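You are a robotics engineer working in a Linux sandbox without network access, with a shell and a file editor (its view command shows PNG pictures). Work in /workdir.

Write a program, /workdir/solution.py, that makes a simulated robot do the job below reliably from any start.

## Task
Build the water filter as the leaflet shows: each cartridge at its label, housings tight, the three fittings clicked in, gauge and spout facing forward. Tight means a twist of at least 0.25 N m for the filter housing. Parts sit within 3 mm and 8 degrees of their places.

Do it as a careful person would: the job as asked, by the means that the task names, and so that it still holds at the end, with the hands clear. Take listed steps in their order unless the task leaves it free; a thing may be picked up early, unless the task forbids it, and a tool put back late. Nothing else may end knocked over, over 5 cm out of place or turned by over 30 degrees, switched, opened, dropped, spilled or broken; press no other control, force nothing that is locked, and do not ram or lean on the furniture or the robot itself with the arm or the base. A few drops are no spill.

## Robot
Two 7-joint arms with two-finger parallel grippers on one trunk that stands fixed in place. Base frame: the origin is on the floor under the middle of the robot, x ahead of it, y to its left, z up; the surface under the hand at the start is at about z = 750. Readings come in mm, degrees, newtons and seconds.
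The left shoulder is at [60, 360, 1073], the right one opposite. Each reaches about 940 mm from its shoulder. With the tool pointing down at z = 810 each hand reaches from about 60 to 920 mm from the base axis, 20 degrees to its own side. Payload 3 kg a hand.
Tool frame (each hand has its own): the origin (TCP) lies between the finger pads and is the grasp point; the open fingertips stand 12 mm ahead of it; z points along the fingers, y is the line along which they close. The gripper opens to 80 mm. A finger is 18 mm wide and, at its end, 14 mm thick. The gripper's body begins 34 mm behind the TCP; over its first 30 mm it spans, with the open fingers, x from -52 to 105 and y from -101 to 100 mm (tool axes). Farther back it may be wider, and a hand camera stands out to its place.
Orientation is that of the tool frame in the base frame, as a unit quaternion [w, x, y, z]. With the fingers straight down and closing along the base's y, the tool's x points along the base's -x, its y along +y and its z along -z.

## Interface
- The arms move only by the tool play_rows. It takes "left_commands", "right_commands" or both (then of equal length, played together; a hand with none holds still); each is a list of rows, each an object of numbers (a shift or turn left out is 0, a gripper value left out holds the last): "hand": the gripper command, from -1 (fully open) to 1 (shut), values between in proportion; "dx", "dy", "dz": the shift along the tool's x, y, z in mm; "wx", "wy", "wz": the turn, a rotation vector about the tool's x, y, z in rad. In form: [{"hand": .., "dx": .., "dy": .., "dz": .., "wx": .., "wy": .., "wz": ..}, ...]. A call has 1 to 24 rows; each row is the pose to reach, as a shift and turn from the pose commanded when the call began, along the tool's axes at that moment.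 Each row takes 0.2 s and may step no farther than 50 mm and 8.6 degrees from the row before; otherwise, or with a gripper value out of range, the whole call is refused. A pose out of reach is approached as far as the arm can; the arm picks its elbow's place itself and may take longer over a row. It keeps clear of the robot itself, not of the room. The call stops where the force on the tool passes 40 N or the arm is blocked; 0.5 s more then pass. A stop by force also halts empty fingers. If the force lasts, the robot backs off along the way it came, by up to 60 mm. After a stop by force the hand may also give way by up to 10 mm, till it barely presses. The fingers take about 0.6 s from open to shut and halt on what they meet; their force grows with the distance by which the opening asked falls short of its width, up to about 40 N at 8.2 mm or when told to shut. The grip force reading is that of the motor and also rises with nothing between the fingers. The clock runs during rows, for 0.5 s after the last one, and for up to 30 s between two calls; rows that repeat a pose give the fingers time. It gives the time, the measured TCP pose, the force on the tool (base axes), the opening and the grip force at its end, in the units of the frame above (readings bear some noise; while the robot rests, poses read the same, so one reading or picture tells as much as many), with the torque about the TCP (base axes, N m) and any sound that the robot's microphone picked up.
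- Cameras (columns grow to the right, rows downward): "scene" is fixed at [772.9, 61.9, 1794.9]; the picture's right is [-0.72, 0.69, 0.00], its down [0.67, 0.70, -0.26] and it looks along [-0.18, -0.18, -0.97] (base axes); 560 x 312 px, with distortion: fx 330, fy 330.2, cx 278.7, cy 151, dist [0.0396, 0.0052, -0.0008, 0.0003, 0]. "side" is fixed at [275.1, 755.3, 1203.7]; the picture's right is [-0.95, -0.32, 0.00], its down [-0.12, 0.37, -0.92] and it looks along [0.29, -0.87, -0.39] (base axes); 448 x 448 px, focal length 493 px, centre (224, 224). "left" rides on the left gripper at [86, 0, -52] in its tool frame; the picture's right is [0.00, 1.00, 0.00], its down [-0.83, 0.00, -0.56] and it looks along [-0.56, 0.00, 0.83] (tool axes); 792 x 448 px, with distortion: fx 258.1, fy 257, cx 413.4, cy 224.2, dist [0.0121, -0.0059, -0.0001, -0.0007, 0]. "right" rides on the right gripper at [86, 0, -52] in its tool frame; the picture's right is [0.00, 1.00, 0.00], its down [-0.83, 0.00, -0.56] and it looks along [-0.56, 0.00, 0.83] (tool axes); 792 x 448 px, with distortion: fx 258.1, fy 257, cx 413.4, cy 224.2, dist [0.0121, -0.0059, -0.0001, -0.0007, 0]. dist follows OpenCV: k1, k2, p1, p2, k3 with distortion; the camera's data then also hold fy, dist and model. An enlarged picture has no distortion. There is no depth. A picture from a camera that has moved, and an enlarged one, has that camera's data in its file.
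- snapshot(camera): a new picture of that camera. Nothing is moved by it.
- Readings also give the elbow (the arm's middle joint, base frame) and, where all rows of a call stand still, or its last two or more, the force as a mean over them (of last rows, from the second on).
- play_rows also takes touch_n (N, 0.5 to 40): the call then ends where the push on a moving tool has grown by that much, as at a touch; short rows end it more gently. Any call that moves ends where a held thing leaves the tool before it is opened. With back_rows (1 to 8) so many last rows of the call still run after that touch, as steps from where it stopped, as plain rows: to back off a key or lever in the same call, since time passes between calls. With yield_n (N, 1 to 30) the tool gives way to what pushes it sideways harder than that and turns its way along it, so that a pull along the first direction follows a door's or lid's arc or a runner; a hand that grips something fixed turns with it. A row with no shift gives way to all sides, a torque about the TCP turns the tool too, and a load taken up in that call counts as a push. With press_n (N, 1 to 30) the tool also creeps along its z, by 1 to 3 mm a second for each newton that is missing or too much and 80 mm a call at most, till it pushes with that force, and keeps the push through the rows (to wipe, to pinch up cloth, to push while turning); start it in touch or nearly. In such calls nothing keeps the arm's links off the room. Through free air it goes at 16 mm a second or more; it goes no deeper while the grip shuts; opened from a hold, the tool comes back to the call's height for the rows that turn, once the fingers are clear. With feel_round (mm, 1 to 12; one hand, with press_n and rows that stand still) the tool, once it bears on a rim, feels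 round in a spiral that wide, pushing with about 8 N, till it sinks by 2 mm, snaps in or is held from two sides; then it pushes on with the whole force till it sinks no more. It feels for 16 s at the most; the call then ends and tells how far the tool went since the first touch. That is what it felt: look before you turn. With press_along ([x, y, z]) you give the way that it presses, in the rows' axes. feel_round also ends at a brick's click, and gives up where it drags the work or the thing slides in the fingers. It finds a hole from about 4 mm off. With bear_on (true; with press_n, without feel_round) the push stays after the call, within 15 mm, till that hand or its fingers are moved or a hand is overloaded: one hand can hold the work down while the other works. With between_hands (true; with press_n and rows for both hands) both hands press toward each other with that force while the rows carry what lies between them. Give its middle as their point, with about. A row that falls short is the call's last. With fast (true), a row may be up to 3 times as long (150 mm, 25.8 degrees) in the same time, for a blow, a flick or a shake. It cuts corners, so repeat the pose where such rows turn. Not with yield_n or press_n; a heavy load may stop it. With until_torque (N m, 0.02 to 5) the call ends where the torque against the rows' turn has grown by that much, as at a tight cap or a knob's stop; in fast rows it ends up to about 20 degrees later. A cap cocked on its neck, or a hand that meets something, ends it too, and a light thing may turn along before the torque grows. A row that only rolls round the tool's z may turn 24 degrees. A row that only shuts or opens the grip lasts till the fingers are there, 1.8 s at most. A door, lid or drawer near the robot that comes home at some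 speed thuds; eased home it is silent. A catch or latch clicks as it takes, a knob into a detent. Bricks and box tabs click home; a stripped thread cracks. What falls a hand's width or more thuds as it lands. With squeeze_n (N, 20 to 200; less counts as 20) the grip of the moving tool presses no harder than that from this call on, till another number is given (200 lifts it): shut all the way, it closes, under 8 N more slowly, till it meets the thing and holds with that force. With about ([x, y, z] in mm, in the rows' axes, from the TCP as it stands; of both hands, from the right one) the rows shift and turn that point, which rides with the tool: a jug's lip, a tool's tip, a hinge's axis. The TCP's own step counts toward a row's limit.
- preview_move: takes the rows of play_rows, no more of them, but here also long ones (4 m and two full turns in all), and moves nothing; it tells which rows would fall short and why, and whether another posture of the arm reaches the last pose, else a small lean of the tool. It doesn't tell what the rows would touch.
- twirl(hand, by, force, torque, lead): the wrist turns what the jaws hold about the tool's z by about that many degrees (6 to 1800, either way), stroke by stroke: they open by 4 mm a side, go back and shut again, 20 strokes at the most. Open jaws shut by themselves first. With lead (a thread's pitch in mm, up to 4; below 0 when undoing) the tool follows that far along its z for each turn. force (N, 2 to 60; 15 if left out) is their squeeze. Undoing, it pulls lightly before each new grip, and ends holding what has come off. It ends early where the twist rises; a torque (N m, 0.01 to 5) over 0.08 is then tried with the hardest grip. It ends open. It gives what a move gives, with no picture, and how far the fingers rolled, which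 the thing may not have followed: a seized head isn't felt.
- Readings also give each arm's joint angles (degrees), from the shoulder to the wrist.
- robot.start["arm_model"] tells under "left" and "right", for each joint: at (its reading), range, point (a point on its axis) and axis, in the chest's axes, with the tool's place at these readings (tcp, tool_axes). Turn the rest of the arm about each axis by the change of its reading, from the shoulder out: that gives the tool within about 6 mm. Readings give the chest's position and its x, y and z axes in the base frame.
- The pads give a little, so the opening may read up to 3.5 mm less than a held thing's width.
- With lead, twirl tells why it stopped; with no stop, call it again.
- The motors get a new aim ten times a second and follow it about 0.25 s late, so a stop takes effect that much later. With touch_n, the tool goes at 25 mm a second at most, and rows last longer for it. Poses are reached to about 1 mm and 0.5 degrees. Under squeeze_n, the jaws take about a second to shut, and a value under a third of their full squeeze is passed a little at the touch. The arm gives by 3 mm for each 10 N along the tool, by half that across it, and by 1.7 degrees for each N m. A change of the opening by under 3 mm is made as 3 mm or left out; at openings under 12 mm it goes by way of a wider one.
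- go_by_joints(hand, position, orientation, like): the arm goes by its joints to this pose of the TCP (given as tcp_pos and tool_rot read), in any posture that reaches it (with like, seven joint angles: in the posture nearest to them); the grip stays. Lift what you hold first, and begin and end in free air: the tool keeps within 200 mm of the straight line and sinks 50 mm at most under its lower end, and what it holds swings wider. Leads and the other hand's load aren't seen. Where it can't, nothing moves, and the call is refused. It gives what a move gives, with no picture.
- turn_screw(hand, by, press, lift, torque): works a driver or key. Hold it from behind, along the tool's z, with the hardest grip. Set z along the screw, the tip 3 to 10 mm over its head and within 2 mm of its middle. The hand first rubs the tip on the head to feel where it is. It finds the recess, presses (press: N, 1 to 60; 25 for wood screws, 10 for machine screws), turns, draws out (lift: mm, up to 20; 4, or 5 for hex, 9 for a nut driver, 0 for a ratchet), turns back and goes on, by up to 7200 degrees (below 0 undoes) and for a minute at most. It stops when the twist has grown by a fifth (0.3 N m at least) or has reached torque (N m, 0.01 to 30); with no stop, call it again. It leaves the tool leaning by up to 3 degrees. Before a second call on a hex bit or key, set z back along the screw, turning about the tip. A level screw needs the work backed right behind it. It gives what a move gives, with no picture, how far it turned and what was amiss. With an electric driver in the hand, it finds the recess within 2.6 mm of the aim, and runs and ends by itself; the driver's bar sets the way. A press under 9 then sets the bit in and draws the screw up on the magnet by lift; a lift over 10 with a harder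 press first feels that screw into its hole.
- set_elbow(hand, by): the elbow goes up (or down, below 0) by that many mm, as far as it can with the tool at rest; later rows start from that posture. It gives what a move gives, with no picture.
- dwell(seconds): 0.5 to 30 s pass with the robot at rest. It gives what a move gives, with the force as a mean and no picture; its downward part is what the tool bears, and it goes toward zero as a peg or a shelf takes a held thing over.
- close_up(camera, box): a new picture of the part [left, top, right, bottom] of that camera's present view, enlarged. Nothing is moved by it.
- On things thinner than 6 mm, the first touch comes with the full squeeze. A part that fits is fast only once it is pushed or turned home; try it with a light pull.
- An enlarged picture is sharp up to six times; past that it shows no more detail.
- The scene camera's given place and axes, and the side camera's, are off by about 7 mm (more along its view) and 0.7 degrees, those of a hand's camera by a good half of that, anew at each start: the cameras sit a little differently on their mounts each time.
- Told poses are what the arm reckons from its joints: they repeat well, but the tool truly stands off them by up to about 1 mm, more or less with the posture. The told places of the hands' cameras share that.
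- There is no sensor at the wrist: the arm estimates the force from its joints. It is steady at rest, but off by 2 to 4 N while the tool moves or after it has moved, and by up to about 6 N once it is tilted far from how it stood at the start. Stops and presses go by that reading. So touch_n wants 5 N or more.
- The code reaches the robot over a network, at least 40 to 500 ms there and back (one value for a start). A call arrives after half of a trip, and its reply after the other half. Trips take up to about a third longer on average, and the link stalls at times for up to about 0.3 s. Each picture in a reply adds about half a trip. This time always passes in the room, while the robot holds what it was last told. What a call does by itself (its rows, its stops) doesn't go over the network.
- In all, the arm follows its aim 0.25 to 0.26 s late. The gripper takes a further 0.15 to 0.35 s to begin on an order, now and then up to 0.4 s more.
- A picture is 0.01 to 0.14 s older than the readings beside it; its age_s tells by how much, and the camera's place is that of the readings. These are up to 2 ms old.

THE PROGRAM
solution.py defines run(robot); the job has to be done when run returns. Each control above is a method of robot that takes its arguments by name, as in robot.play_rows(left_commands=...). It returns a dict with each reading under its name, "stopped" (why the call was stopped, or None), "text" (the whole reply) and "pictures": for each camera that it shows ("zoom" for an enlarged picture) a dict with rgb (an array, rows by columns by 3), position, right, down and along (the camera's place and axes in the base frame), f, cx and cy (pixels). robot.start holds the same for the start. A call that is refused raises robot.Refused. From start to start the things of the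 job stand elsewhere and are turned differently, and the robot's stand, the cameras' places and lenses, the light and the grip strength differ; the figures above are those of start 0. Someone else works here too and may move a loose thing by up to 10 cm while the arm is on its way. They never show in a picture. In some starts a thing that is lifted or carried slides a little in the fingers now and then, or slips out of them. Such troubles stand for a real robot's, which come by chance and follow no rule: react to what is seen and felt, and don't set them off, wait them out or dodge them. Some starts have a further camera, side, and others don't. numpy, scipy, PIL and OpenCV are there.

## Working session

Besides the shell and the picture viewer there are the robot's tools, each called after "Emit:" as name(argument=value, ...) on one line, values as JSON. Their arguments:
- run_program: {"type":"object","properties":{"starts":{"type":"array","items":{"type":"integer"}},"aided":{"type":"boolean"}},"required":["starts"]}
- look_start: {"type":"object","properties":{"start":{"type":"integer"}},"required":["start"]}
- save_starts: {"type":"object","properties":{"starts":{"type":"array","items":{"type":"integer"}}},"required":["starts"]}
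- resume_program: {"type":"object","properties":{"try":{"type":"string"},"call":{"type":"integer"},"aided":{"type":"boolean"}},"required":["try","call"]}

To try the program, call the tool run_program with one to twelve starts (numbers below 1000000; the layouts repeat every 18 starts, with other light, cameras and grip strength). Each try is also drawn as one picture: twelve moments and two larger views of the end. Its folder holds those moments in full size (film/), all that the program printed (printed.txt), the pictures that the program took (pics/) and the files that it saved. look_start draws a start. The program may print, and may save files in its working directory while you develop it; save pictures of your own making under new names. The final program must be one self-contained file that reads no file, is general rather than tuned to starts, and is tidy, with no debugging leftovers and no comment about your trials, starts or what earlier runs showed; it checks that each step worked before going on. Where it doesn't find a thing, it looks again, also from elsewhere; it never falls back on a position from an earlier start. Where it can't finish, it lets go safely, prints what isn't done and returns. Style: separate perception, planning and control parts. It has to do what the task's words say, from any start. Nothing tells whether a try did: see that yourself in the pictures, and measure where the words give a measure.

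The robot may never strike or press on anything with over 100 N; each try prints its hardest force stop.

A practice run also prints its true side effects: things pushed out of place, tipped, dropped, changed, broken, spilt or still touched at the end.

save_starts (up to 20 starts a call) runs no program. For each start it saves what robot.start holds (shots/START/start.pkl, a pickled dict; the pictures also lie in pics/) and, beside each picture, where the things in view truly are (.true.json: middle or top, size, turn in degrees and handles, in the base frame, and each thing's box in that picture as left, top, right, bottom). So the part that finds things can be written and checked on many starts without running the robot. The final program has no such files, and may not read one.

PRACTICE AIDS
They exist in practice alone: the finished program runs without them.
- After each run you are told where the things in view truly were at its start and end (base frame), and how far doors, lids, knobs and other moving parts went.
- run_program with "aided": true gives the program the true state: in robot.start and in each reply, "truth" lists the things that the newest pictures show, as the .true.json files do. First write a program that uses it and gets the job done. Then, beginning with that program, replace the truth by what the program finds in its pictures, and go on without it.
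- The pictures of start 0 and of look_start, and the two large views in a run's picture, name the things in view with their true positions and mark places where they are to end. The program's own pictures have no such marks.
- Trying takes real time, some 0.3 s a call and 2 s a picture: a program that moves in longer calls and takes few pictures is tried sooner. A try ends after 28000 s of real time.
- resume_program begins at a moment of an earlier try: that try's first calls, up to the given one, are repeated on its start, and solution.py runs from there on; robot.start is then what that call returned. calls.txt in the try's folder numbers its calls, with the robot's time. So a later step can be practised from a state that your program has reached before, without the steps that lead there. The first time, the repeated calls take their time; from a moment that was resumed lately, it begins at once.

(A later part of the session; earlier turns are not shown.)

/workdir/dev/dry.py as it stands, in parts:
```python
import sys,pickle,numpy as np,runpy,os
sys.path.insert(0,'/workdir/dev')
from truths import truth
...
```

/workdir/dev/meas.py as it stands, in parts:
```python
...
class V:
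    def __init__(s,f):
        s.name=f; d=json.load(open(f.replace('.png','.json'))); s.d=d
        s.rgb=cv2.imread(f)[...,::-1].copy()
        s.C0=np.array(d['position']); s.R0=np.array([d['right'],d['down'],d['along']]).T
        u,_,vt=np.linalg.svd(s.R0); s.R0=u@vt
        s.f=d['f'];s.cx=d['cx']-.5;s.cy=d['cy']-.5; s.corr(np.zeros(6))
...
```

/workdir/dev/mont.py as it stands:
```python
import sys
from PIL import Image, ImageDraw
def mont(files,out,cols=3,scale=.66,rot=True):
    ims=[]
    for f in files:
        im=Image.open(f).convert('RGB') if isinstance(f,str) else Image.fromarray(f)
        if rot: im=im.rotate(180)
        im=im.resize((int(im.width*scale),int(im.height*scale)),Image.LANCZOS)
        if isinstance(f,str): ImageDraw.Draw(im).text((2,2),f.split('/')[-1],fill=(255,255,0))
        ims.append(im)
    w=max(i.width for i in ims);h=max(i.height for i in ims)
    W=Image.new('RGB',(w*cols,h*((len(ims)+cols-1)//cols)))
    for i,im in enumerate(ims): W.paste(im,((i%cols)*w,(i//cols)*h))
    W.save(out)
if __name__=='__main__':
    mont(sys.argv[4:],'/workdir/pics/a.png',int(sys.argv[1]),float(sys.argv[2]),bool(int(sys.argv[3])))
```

View /workdir/pics/a.png

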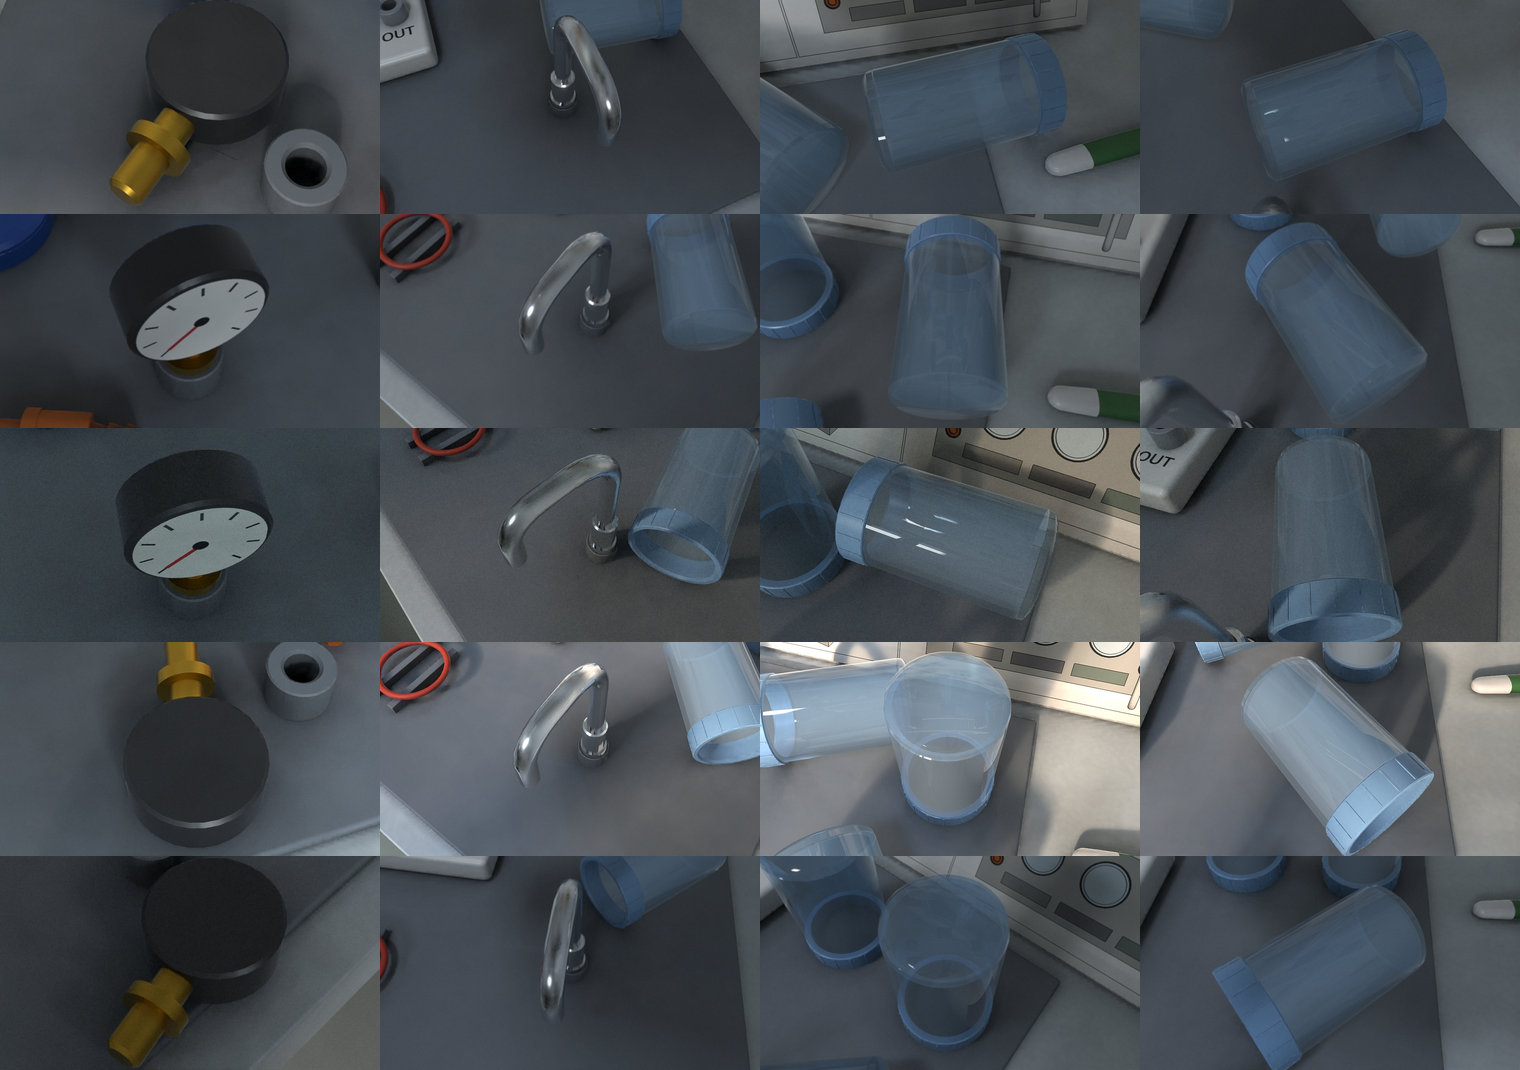

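```bash
cd /workdir && cat > src/10_geometry.py <<'E'
"""Build the water filter of the leaflet with the two-armed robot.

Lengths are mm and angles degrees; a pose is a 4 x 4 matrix.  The file has six parts:
geometry, the kit (shapes and grasps), perception, planning, control and the job.
"""
import itertools
import math
from collections import namedtuple
from dataclasses import dataclass, field

import cv2
import numpy as np
from scipy.spatial.transform import Rotation

cv2.setNumThreads(1)

# ======================================================================================
# Geometry
# ======================================================================================

X, Y, Z = np.eye(3)
SAME = np.eye(4)
norm, inverse = np.linalg.norm, np.linalg.inv


def unit(v):
    return v / np.maximum(norm(v, axis=-1, keepdims=True), 1e-9)


def shift(x, y=None, z=None):
    pose = np.eye(4)
    pose[:3, 3] = x if y is None else (x, y, z)
    return pose


def turn(axis, degrees):
    pose = np.eye(4)
    pose[:3, :3] = cv2.Rodrigues(np.asarray(axis, float) * math.radians(degrees))[0]
    return pose


def around(point, rotation):
    return shift(point) @ rotation @ shift(-np.asarray(point, float))


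def carry(pose, points):
    return np.asarray(points, float) @ pose[:3, :3].T + pose[:3, 3]


def place(pose):
    return pose[:3, 3]


def rotation_vector(pose):
    return Rotation.from_matrix(pose[:3, :3]).as_rotvec()


def twist(step, pivot):
    """The motion made of a shift step[:3] and a turn step[3:] (rad) about pivot."""
    return shift(step[:3]) @ around(pivot, turn(step[3:], math.degrees(1)))


def untwist(motion, pivot):
    return np.r_[carry(motion, pivot) - pivot, rotation_vector(motion)]


def angle_between(a, b):
    return math.degrees(math.acos(np.clip(unit(a) @ unit(b), -1, 1)))


def heading(v):
    return math.degrees(math.atan2(v[1], v[0]))


def wrapped(degrees, middle=0):
    return (degrees - middle + 180) % 360 - 180 + middle


def circle(count):
    a = np.arange(count) * 2 * math.pi / count
    return np.c_[np.cos(a), np.sin(a), 0 * a]


def lattice(*axes):
    return np.array(list(itertools.product(*axes)), float)


def patch(half, step):
    """Level offsets that cover a square."""
    ticks = np.arange(-round(half / step), round(half / step) + 1) * step
    return lattice(ticks, ticks, [0])


class Rod(namedtuple("Rod", "start end radius")):
    """A solid cylinder with flat ends."""

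    def at(self, pose):
        return Rod(carry(pose, self.start), carry(pose, self.end), self.radius)

    def split(self, vectors):
        axis = unit(np.subtract(self.end, self.start))
        along = vectors @ axis
        return along, vectors - along[..., None] * axis

    def distance(self, points):
        along, across = self.split(points - self.start)
        half = math.dist(self.start, self.end) / 2
        a, b = np.abs(along - half) - half, norm(across, axis=-1) - self.radius
        return np.hypot(np.maximum(a, 0), np.maximum(b, 0)) + np.minimum(np.maximum(a, b), 0)

    def hides(self, points, eye, skin=0.7):
        pz, pr = self.split(points - self.start)
        dz, dr = self.split(eye - points)
        a, b = (dr * dr).sum(1) + 1e-9, (pr * dr).sum(1)
        square = b * b - a * ((pr * pr).sum(1) - (self.radius - skin) ** 2)
        root = np.sqrt(np.maximum(square, 0))
        dz = np.where(np.abs(dz) < 1e-9, 1e-9, dz)
        near, far = (skin - pz) / dz, (math.dist(self.start, self.end) - skin - pz) / dz
        first = np.maximum(np.maximum((-b - root) / a, np.minimum(near, far)), 0)
        last = np.minimum(np.minimum((-b + root) / a, np.maximum(near, far)), 1)
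        return last > first


class Block(namedtuple("Block", "pose low high")):
    """A solid box between two corners, given in the frame pose."""

    def at(self, pose):
        return Block(pose @ self.pose, self.low, self.high)

    def distance(self, points):
        local = carry(inverse(self.pose), points)
        out = np.maximum(self.low - local, local - self.high)
        return norm(np.maximum(out, 0), axis=-1) + np.minimum(out.max(-1), 0)

E
cat > src/20_shapes.py <<'E'

# ======================================================================================
# The kit: what its parts look like, how they rest and where they are held
# ======================================================================================

# A key weighs log(red, green, blue) so that it is higher inside an edge than outside.
RED, ORANGE, BRASS = np.array([(2, -2, 0), (1.6, 0, -1.6), (1, 1, -2)])
BLUE, GREEN, PALE_BLUE, BEIGE = np.array([(-2.3, 0, 2.3), (-1.6, 3.2, -1.6), (-10, 0, 10), (8, 4, -12)])
DARK, LIGHT, ANY = np.array([(-1.5, -1.5, -1.5), (1.5, 1.5, 1.5), (0, 0, 0)])

Edges = namedtuple("Edges", "points tangents inwards keys")


class Shape:
    """The edges that a rigid thing shows, drawn in its own frame."""

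    def __init__(self):
        self.fixed = np.zeros((0, 6, 3))  # point, tangent, inward, key, two face normals
        self.round = np.zeros((0, 4, 3))  # axis point, tangent, radius, key
        self.solids = []

    def _add(self, pose, points, tangents, inwards, key, face, other_face):
        rows = np.stack(np.broadcast_arrays(points, tangents, inwards, key, face, other_face), 1)
        rows[:, [1, 2, 4, 5]] = rows[:, [1, 2, 4, 5]] @ pose[:3, :3].T
        rows[:, 0] = carry(pose, points)
        self.fixed = np.concatenate([self.fixed, rows])
        return self

    @staticmethod
    def _hoop(z, radius):
        out = circle(int(14 + 1.2 * radius))
        return out * radius + z * Z, np.cross(Z, out), out

    def rim(self, z, radius, key, facing, pose=SAME):
        """The end of a cylinder, where it stands out against the background."""
        points, tangents, out = self._hoop(z, radius)
        return self._add(pose, points, tangents, -out - facing * Z, key, out, facing * Z)

    def disc(self, z, radius, key, facing, pose=SAME):
        """A round patch or hole in an end face."""
        points, tangents, out = self._hoop(z, radius)
        return self._add(pose, points, tangents, -out, key, facing * Z, 0 * Z)

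    def band(self, z, radius, key, toward, pose=SAME):
        """A change of colour round a cylinder's wall."""
        points, tangents, out = self._hoop(z, radius)
        return self._add(pose, points, tangents, toward * Z, key, out, 0 * Z)

    def rectangle(self, middle, half_x, half_y, key, step):
        for along, out, length, reach in ((X, Y, half_x, half_y), (Y, X, half_y, half_x)):
            ticks = np.linspace(-length, length, int(2 * length / step) + 2)[1:-1, None]
            for side in (out, -out):
                self._add(shift(middle), ticks * along + side * reach, along, -side, key, Z, 0 * Z)
        return self

    def tube(self, path, radius, key):
        rows = np.broadcast_arrays(path, unit(np.gradient(path, axis=0)), radius, key)
        self.round = np.concatenate([self.round, np.stack(rows, 1)])
        return self

    def wall(self, low, high, radius, key, pose=SAME):
        heights = np.linspace(low, high, int((high - low) / 4) + 4)[1:-1, None]
        self.solids.append(Rod(low * Z, high * Z, radius).at(pose))
        return self.tube(carry(pose, heights * Z), radius, key)

    def edges(self, pose, eye, blockers=()):
        """The edges in sight of the eye when the thing has this pose."""
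        local_eye = carry(inverse(pose), eye)
        sight = unit(local_eye - self.fixed[:, 0])
        facing = np.einsum("nfk,nk->nf", self.fixed[:, 4:], sight) > 0.12
        rows = [self.fixed[facing[:, 0] ^ facing[:, 1], :4]]
        middle, tangent, radius, key = self.round.transpose(1, 0, 2)
        sight = local_eye - middle
        sight -= tangent * (sight * tangent).sum(1, keepdims=True)
        near = np.minimum(radius / (norm(sight, axis=1, keepdims=True) + 1e-9), 1)
        aside = np.cross(tangent, unit(sight)) * np.sqrt(1 - near ** 2)
        for out in (near * unit(sight) + aside, near * unit(sight) - aside):
            rows.append(np.stack([middle + radius * out, tangent, -out, key], 1)[near[:, 0] < 0.7])
        rows = np.concatenate(rows)
        for solid in self.solids:
            rows = rows[~solid.hides(rows[:, 0], local_eye)]
        rows[:, :3] = rows[:, :3] @ pose[:3, :3].T
        rows[:, 0] += place(pose)
        for solid in blockers:
            rows = rows[~solid.hides(rows[:, 0], eye)]
        return Edges(*rows.transpose(1, 0, 2))


# The board's frame lies in the middle of its top; x points away from its front edge.
TABLE_HEIGHT, BOARD_THICKNESS = 750, 5
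BOARD = Shape().rectangle(0 * Z, 170, 350, DARK, 14)
RAILS = [np.array([-95, y, 0]) for y in (85, 0, -85)]
HOLDERS = {"gauge": np.array([-125, 255, 0]), "connector": np.array([-125, 165, 0]),
           "spout": np.array([-70, -235, 0])}
HOLDER = Shape().wall(0, 13, 10, ANY).disc(13, 10, LIGHT, 1).disc(13, 5.5, DARK, 1)

# The base's frame lies on its top under the middle spigot; the labels are on its -x side.
BASE_HEIGHT = 28
SEATS = [np.array([0, y, 0]) for y in (85, 0, -85)]
LABELS = [seat + (-53.7, 27.3, 0) for seat in SEATS]
PORTS = {"gauge": np.array([19.7, 140.2, 0]), "connector": np.array([-34.3, 140.2, 0]),
         "spout": np.array([-34.3, -140.2, 0])}


def base_shape(rough):
    shape = Shape()
    for label in LABELS:
        shape.rectangle(label, 7.2, 7.2, ANY, 2.2)
    for port in map(shift, PORTS.values()):
        shape.wall(0, 14, 10, DARK, port).rim(0, 10, DARK, -1, port).rim(13.7, 10, DARK, 1, port)
        shape.disc(13.7, 5.2, DARK, 1, port)
    if rough:
        return shape.rectangle((-15, 0, -4), 58.5, 160, LIGHT, 8)
    for seat in map(shift, SEATS):
        shape.wall(2, 13, 23.5, ANY, seat).wall(15, 27, 7, ANY, seat)
    return shape


def cartridge_shape(key):
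    shape = Shape().wall(4.6, 71.4, 19.6, key)
    for end, band, facing in ((0, 4.6, -1), (76, 71.4, 1)):
        shape.band(band, 19.9, key, -facing).disc(end, 19.6, key, facing).disc(end, 7.2, DARK, facing)
    shape.solids = [Rod(0 * Z, 76 * Z, 20)]
    return shape


def housing_shape():
    shape = Shape().wall(0, 12, 28, PALE_BLUE).wall(12, 94, 26.3, PALE_BLUE)
    shape.rim(0, 28, PALE_BLUE, -1).band(12, 28, PALE_BLUE, -1)
    return shape.rim(94, 26.3, PALE_BLUE, 1)


def connector_shape():
    shape = Shape().wall(0, 12, 5, ORANGE).wall(12, 15, 8.5, ORANGE).wall(15, 31, 8, ORANGE)
    shape.wall(31, 46, 5.1, ORANGE).rim(0.3, 4.6, ORANGE, -1).rim(12, 8.5, ORANGE, -1)
    return shape.rim(31, 8, ORANGE, 1).rim(46, 4.4, ORANGE, 1)


def gauge_shape():
    dial = shift(0, 0, 43.5) @ turn(Y, -90)
    shape = Shape().wall(0, 12, 5, BRASS).wall(12, 16, 8.5, BRASS).wall(16, 25, 5, BRASS)
    shape.rim(0.3, 4.6, BRASS, -1).rim(12, 8.5, BRASS, -1).rim(16, 8.5, BRASS, 1)
    shape.wall(-8, 8, 19, DARK, dial).rim(-7.7, 19, DARK, -1, dial).rim(7.7, 19, DARK, 1, dial)
    return shape.disc(8.5, 17.3, LIGHT, 1, dial)


def spout_shape():
    top, bend, reach, mouth = 114, 20, 56, 82
    arc = np.radians(np.linspace(0, 90, 8))[:, None]
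    path = np.vstack([
        np.linspace(45, top - bend, 12, endpoint=False)[:, None] * Z,
        bend * (np.cos(arc) * X + np.sin(arc) * Z) + (-bend, 0, top - bend),
        bend * (np.cos(arc) * Z - np.sin(arc) * X) + (bend - reach, 0, top - bend),
        np.linspace(top - bend, mouth, 4)[1:, None] * Z - reach * X])
    shape = Shape().tube(path, 5, ANY).wall(16, 43, 7.3, ANY).disc(43, 7.3, ANY, 1)
    shape.solids += [Rod(a, b, 5) for a, b in itertools.pairwise(path[[0, 12, 16, 20, 24, -1]])]
    return shape


BASE, ROUGH_BASE = base_shape(False), base_shape(True)
RING = Shape().tube(26 * circle(40), 2, RED)
CAP = Shape().wall(0, 11, 23, BLUE).rim(0, 23, BLUE, -1).rim(11, 22.8, BLUE, 1)

E
cat > src/30_edges.py <<'E'

# ======================================================================================
# Perception
# ======================================================================================

Match = namedtuple("Match", "pose score")
NO_MATCH = Match(None, -1.0)


class View:
    """A picture without distortion, as log colours, with the pose of its camera."""

    def __init__(self, picture, tool, mount_error=SAME, blockers=()):
        rgb, self.focal = picture["rgb"], picture["f"]
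        self.centre = np.array([picture["cx"], picture["cy"]]) - 0.5
        if picture.get("dist") is not None:
            ideal = np.array([[self.focal, 0, self.centre[0]], [0, self.focal, self.centre[1]], Z])
            lens = ideal.copy()
            lens[1, 1] = picture.get("fy", self.focal)
            rgb = cv2.undistort(rgb, lens, np.asarray(picture["dist"], float), None, ideal)
        rgb = rgb.astype(np.float32) + 1
        sparse = np.log(rgb[::6, ::6]).reshape(-1, 3)
        grey = np.median(sparse - sparse.mean(1, keepdims=True), 0) + np.median(sparse)
        self.tones = {0: np.log(rgb * np.exp(-grey).astype(np.float32) + 0.12)}
        self.size = np.array(rgb.shape[1::-1])
        axes = np.array([picture["right"], picture["down"], picture["along"]]).T
        told = shift(picture["position"])
        told[:3, :3] = Rotation.from_matrix(axes).as_matrix()
        self.tool, self.mount, self.blockers = tool, inverse(tool) @ told, list(blockers)
        self.remount(mount_error)

    def remount(self, mount_error):
        self.camera = self.tool @ mount_error @ self.mount
        self.eye = place(self.camera)

    def project(self, points):
        """The pixels of points, and the picture's scale there in pixels per mm."""
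        local = (points - self.eye) @ self.camera[:3, :3]
        scale = self.focal / np.maximum(local[..., 2], 10)
        return local[..., :2] * scale[..., None] + self.centre, scale

    def shows(self, pixels, border=4):
        return ((pixels > border) & (pixels < self.size - 1 - border)).all(-1)

    def tone(self, pixels, blur):
        level = 1.5 ** round(math.log(max(blur, 0.7), 1.5))
        if level not in self.tones:
            self.tones[level] = cv2.GaussianBlur(self.tones[0], (0, 0), level)
        return cv2.remap(self.tones[level], pixels.astype(np.float32), None, cv2.INTER_LINEAR,
                         borderMode=cv2.BORDER_REPLICATE)

    def normals(self, edges):
        """Pixels, scales and inward normals of edges in this picture."""
        pixels, scale = self.project(edges.points)
        along = unit(self.project(edges.points + 0.1 * edges.tangents)[0] - pixels)
        normal = along[:, ::-1] * (1, -1)
        inward = self.project(edges.points + 0.1 * edges.inwards)[0] - pixels
        return pixels, scale, normal * np.sign((normal * inward).sum(1, keepdims=True))


def contrast(difference, keys):
    """How much colour differences across edges look as their keys expect."""
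    return np.where(keys.any(-1), (difference * keys).sum(-1), 3.5 * norm(difference, axis=-1))


def support(shape, pose, views, gap, offsets=np.zeros((1, 3)), blockers=(), stride=1):
    """For each offset of the pose, how well (-1 to 1) the edges are borne out within gap mm."""
    total, count = np.zeros(len(offsets)), np.zeros(len(offsets))
    for view in views:
        edges = shape.edges(pose, view.eye, [*blockers, *view.blockers])
        edges = Edges(*(column[::stride] for column in edges))
        if not len(edges.points):
            continue
        _, scale, normal = view.normals(edges)
        pixels = view.project(edges.points + offsets[:, None])[0]
        step = np.maximum(gap * scale, 1.3)
        across, blur = normal * step[:, None], 0.45 * np.median(step)
        difference = view.tone(pixels + across, blur) - view.tone(pixels - across, blur)
        shown = view.shows(pixels)
        total += (np.tanh(contrast(difference, edges.keys)) * shown).sum(1)
        count += shown.sum(1)
    return total / np.maximum(count, 25 / stride)


def scan(shape, poses, offsets, views, gap, blockers=(), stride=1):
    """Each pose at its best offset, the best first."""
    found = []
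    for pose in poses:
        scores = support(shape, pose, views, gap, offsets, blockers, stride)
        found.append(Match(shift(offsets[scores.argmax()]) @ pose, scores.max()))
    return sorted(found, key=lambda match: -match.score)


def edge_equations(shape, pose, view, reach, pivot, blockers=()):
    """Seek each edge within about reach mm: rows @ twist = misses, with their weights."""
    edges = shape.edges(pose, view.eye, [*blockers, *view.blockers])
    pixels, scale, normal = view.normals(edges)
    shown = view.shows(pixels)
    if not shown.any():
        return np.zeros((0, 6)), np.zeros(0), np.zeros(0)
    points, keys, pixels, scale, normal = (
        a[shown] for a in (edges.points, edges.keys, pixels, scale, normal))
    spread = max(reach * np.median(scale), 1.0)
    pitch = max(spread / 5, 1.0)
    ticks = np.arange(-int(2.5 * spread / pitch) - 4, int(2.5 * spread / pitch) + 5) * pitch
    line = pixels[:, None] + ticks[:, None] * normal[:, None]
    aside = (normal[:, ::-1] * (1, -1) * np.maximum(0.7 * scale, 1)[:, None])[:, None]
    profile = sum(view.tone(line + k * aside, pitch) for k in (-1, 0, 1)) / 3
    response = contrast(profile[:, 4:] - profile[:, :-4], keys[:, None])
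    before, here, after = response[:, :-2], response[:, 1:-1], response[:, 2:]
    peak = (here >= before) & (here > after) & (here > 0)
    where = ticks[3:-3] + peak * pitch * (before - after) / np.minimum(2 * (before + after) - 4 * here, -1e-6)
    merit = peak * np.tanh(np.maximum(here, 0)) ** 1.5 * np.exp(-0.5 * (where / spread) ** 2)
    best = np.arange(len(points)), merit.argmax(1)
    depthwise = ((pixels - view.centre) * normal).sum(1) / view.focal
    pull = np.c_[normal, -depthwise] @ view.camera[:3, :3].T
    weights = merit[best] / (merit[best] + 0.15) / (0.25 ** 2 + (0.5 / scale) ** 2)
    return np.c_[pull, np.cross(points - pivot, pull)], where[best] / scale, weights


def robust_solution(rows, misses, weights, firmness, drift, reach):
    """Least squares that discount outliers, with a prior of this firmness on step + drift."""
    step = np.zeros(rows.shape[1])
    for _ in range(4):
        kept = weights / (1 + ((misses - rows @ step) / (0.7 * reach)) ** 2)
        step = np.linalg.solve(rows.T @ (rows * kept[:, None]) + firmness,
                               rows.T @ (misses * kept) - firmness @ drift)
    return step


def leeway(millimetres, degrees, frame=SAME):
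    """The firmness of a pose that is known to so many mm and degrees along the frame's axes."""
    sigma = np.r_[np.broadcast_to(millimetres, 3), np.radians(np.broadcast_to(degrees, 3))]
    axes = np.kron(np.eye(2), frame[:3, :3])
    return axes @ np.diag(1 / sigma ** 2) @ axes.T


def refine(shape, pose, views, firmness, pivot, reaches, blockers=(), anchor=None):
    """Fit the shape to the pictures, starting at pose and held loosely to anchor."""
    anchor = pose if anchor is None else anchor
    pivot = carry(anchor, pivot)
    for reach in reaches:
        found = [edge_equations(shape, pose, view, reach, pivot, blockers) for view in views]
        rows, misses, weights = map(np.concatenate, zip(*found))
        drift = untwist(pose @ inverse(anchor), pivot)
        pose = twist(robust_solution(rows, misses, weights, firmness, drift, reach), pivot) @ pose
    return Match(pose, support(shape, pose, views, 0.8, blockers=blockers)[0])


def twist_map(frame, pivot):
    """The matrix that turns a twist about a frame's origin, in its axes, into one about pivot."""
    axes = frame[:3, :3]
    return np.block([[axes, np.cross(axes.T, pivot - place(frame)).T], [np.zeros((3, 3)), axes]])


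def calibrate(groups, base):
    """The error of a hand camera's mount and the base's pose, from pictures of the base.

    Within a group only the hand rolls, so its pictures share the arm's small error of place.
    """
    views = [(index, view) for index, group in enumerate(groups) for view in group]
    seen = []
    for _, view in views:
        rough = scan(ROUGH_BASE, [base], patch(15, 2.5), [view], 2.5)[0].pose
        seen.append(refine(BASE, rough, [view], leeway(4, 1), 0 * Z, (2, 1.4, 1, 0.7)).pose)
    pivot, state = place(base), np.zeros(12 + 6 * len(groups))
    firmness = np.diag(np.concatenate([
        np.diag(leeway((30, 30, 1), (0.1, 0.1, 5))), np.diag(leeway(4, 0.6)),
        *[np.diag(leeway(0.4, 0.04))] * len(groups)]))
    for reach in (0.7, 0.5, 0.35, 0.35):
        equations = []
        for number, (index, view) in enumerate(views):
            rows, misses, weights = edge_equations(BASE, seen[number], view, reach, pivot)
            chain = np.zeros((6, len(state)))
            chain[:, :6] = chain[:, 12 + 6 * index:18 + 6 * index] = np.eye(6)
            chain[:, 6:12] = -twist_map(view.tool, pivot)
            misses = misses + rows @ untwist(seen[number] @ inverse(base), pivot)
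            equations.append((rows @ chain, misses, weights, chain))
        rows, misses, weights, _ = (np.concatenate(column) for column in zip(*equations))
        for tolerance in (20, 3, 1, reach):
            state += robust_solution(rows, misses - rows @ state, weights, firmness, state, tolerance)
        seen = [twist(chain @ state, pivot) @ base for *_, chain in equations]
    score = np.median([support(BASE, pose, [view], 0.8)[0] for pose, (_, view) in zip(seen, views)])
    return twist(state[6:12], 0 * Z), Match(twist(state[:6], pivot) @ base, score)

E
cat > dev/pv.py <<'E'
import sys,glob,pickle,time,types,os
import numpy as np,cv2
sys.path.insert(0,'/workdir/dev')
from mont import mont
np.set_printoptions(precision=2,suppress=True,linewidth=200)
exec(''.join(open(f).read() for f in sorted(glob.glob('/workdir/src/*.py'))))
STARTS=[18,20,21,22,23,25,28,33]
def load(s):
    D=pickle.load(open(f'/workdir/data/{s}.pkl','rb'))
    for v in D['views']:
        T=shift(v['p']);T[:3,:3]=v['R'];v['tool']=T
    b=np.mean([t['centre'] for t in D['truth'] if 'ring' in t['name']],0)+[95,0,0]; b[2]=755
    D['board']=b
    return D
def draw(view,items,k=1):
    im=np.clip((np.exp(view.tones[0])-.12)*95,0,255).astype(np.uint8)
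    if k!=1: im=cv2.resize(im,None,fx=k,fy=k,interpolation=cv2.INTER_CUBIC)
    for shape,pose in items:
        if pose is None: continue
        e=shape.edges(pose,view.eye,view.blockers)
        for u in (view.project(e.points)[0]+.5)*k-.5:
            if np.all(abs(u)<5000): cv2.circle(im,(int(u[0]*16),int(u[1]*16)),20,(255,255,0),-1,cv2.LINE_AA,4)
    return im
def show(ims,cols=3,scale=.64): mont(ims,'/workdir/pics/a.png',cols,scale,True)
E
cat > dev/p1.py <<'E'
from pv import *
out={};ims=[]
for s in STARTS:
    D=load(s)
    for side in('left','right'):
        t=time.time()
        roll=[View(v['pic'],v['tool']) for v in D['views'] if v['side']==side and v['tag']=='roll']
        tilt=[[View(v['pic'],v['tool'])] for v in D['views'] if v['side']==side and v['tag']=='tilt']
        true=shift(D['board']+[66,0,28])
        E,m=calibrate([roll]+tilt,shift(3,-2,0)@true)
        out[s,side]=(E,m.pose)
        d=untwist(m.pose@inverse(true),place(true)); e=untwist(E,np.array([86,0,-52.]))
        print(s,side,'base',d[:3],np.degrees(d[3:]),'cam',e[:3],np.degrees(e[3:]),round(m.score,2),round(time.time()-t,1))
        if s in(23,) :
            for v in roll[:2]+tilt[0]: v.remount(E); ims.append(draw(v,[(BASE,m.pose)]))
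pickle.dump(out,open('cal.pkl','wb')); show(ims)
E
cd dev && python p1.py
```

```text
18 left base [ 0.69 -1.28 -0.78] [-0.17  0.04  0.02] cam [ 0.07 -0.27 -1.1 ] [-0.13  0.09 -0.07] 0.67 0.3
18 right base [ 1.16 -0.41 -1.  ] [-0.17  0.06 -0.3 ] cam [ 4.83  6.   -4.52] [ 0.09  0.04 -0.02] 0.7 0.2
20 left base [ 1.89 -0.84 -1.04] [-0.13  0.01  0.01] cam [ 2.28 -0.06 -3.41] [0.14 0.02 0.04] 0.66 0.2
20 right base [ 1.26 -1.91 -0.72] [-0.17  0.03 -0.39] cam [ 1.57  0.39 -1.49] [-0.14  0.26  0.24] 0.69 0.2
21 left base [ 0.01 -1.32 -1.06] [-0.08  0.02 -0.11] cam [-0.54  0.7  -5.52] [-0.07  0.39  0.  ] 0.68 0.2
21 right base [ 0.27  0.1  -0.02] [-0.06  0.04 -0.41] cam [-5.61 -0.43  4.13] [ 0.09  0.43 -0.01] 0.7 0.2
22 left base [ 0.08  0.28 -0.61] [-0.04 -0.02  0.15] cam [-2.17 -5.83  1.87] [-0.19 -0.48  0.17] 0.68 0.2
22 right base [ 1.94 -0.22  0.64] [-0.08 -0.   -0.51] cam [ 3.89 -1.75  3.87] [0.34 0.15 0.49] 0.73 0.2
23 left base [ 1.49 -1.53 -0.82] [0.07 0.04 0.04] cam [ 7.2   0.35 -9.15] [-0.23  0.63 -0.02] 0.64 0.2
23 right base [ 0.48 -0.56 -0.59] [-0.01  0.03 -0.37] cam [-0.94 -1.15 -2.47] [-0.14  0.45  0.25] 0.67 0.2
25 left base [ 0.84  1.08 -0.73] [-0.12  0.05  0.3 ] cam [-2.21 -0.63  0.02] [-0.04  0.41 -0.08] 0.66 0.3
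25 right base [ 1.78 -1.26 -0.69] [-0.07  0.03 -0.46] cam [-5.52 -3.87  0.15] [-0.24  0.08 -0.16] 0.69 0.2
28 left base [ 2.01 -0.15 -0.89] [-0.01  0.06  0.21] cam [-5.54  2.3   3.41] [ 0.05  0.23 -0.42] 0.67 0.2
28 right base [-0.52 -1.11 -0.94] [-0.1   0.05 -0.22] cam [-2.44 -0.86 -0.04] [-0.18 -0.06  0.35] 0.7 0.2
33 left base [-1.25 -0.84 -0.68] [-0.06 -0.02 -0.18] cam [ 6.08  1.62 -6.53] [-0.18  0.44 -0.01] 0.67 0.2
33 right base [ 2.27 -0.14 -0.86] [-0.05 -0.01 -0.42] cam [ 0.68  0.06 -5.89] [0.13 0.25 0.46] 0.72 0.2
```

View /workdir/pics/a.png

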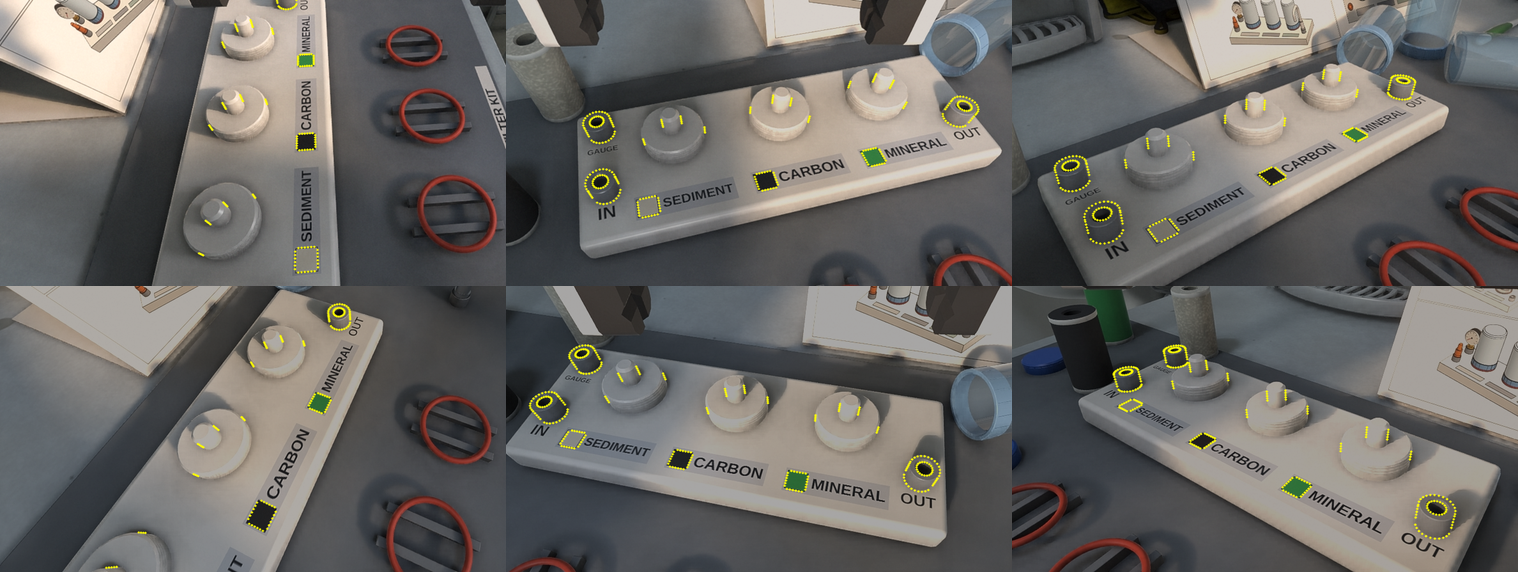

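```bash
cd /workdir/dev && cat > p2.py <<'E'
from pv import *
cal=pickle.load(open('cal.pkl','rb'))
feats={}
for i,l in enumerate(LABELS): feats[f'label{i}']=Shape().rectangle(l,7.2,7.2,ANY,2.2)
for n,p in PORTS.items():
    p=shift(p)
    feats[n+'wall']=Shape().wall(0,14,10,DARK,p); feats[n+'bot']=Shape().rim(0,10,DARK,-1,p)
    feats[n+'top']=Shape().rim(13.7,10,DARK,1,p); feats[n+'hole']=Shape().disc(13.7,5.2,DARK,1,p)
for i,s in enumerate(SEATS):
    feats[f'boss{i}']=Shape().wall(2,13,23.5,ANY,shift(s)); feats[f'spig{i}']=Shape().wall(15,27,7,ANY,shift(s))
names=list(feats); n=len(names)*4
H=np.zeros((n,n));g=np.zeros(n)
for s in STARTS:
    D=load(s)
    for v in D['views']:
        if v['tag'] not in('roll','tilt'): continue
        E,B=cal[s,v['side']]; V=View(v['pic'],v['tool'],E)
        B=refine(BASE,B,[V],leeway(1,.2),0*Z,(.7,.5,.35)).pose
        R=[];M=[];W=[]
        for i,k in enumerate(names):
            feats[k].solids=BASE.solids
            r,m,w=edge_equations(feats[k],B,V,.5,place(B))
            a=np.zeros((len(m),n+6)); a[:,n:]=r; a[:,4*i:4*i+3]=r[:,:3]; a[:,4*i+3]=-1
            R.append(a);M.append(m);W.append(w/(1+(m/.5)**2))
        R,M,W=map(np.concatenate,(R,M,W))
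        A=R.T@(R*W[:,None]); b=R.T@(M*W); A[n:,n:]+=leeway(.5,.05)
        K=A[:n,n:]@np.linalg.inv(A[n:,n:]); H+=A[:n,:n]-K@A[n:,:n]; g+=b[:n]-K@b[n:]
x=np.linalg.solve(H+np.eye(n)*3,g).reshape(-1,4)
for k,r in zip(names,x): print(f'{k:14s}',r)
E
python p2.py
```

```text
label0         [ 0.45 -0.42  0.18 -0.04]
label1         [-0.27  0.1   0.31 -0.07]
label2         [-0.16 -0.02  0.22  0.11]
gaugewall      [ 0.    0.08  0.01 -0.19]
gaugebot       [ 0.08  0.06  0.19 -0.13]
gaugetop       [ 0.16  0.08 -0.36  0.06]
gaugehole      [-0.18 -0.02 -0.26 -0.2 ]
connectorwall  [-0.02  0.03  0.01 -0.22]
connectorbot   [ 0.06 -0.    0.39 -0.02]
connectortop   [ 0.18  0.   -0.09  0.08]
connectorhole  [-0.16 -0.06 -0.24 -0.16]
spoutwall      [ 0.29 -0.    0.01 -0.29]
spoutbot       [ 0.28  0.11  0.19 -0.05]
spouttop       [ 0.55 -0.   -0.4   0.02]
spouthole      [ 0.23  0.09 -0.59 -0.18]
boss0          [-0.24  0.16 -0.   -0.01]
spig0          [-0.15  0.09 -0.    0.01]
boss1          [-0.05  0.08 -0.03  0.01]
spig1          [ 0.01  0.03  0.01 -0.06]
boss2          [-0.03 -0.02  0.02 -0.03]
spig2          [ 0.05 -0.05  0.01 -0.04]
```

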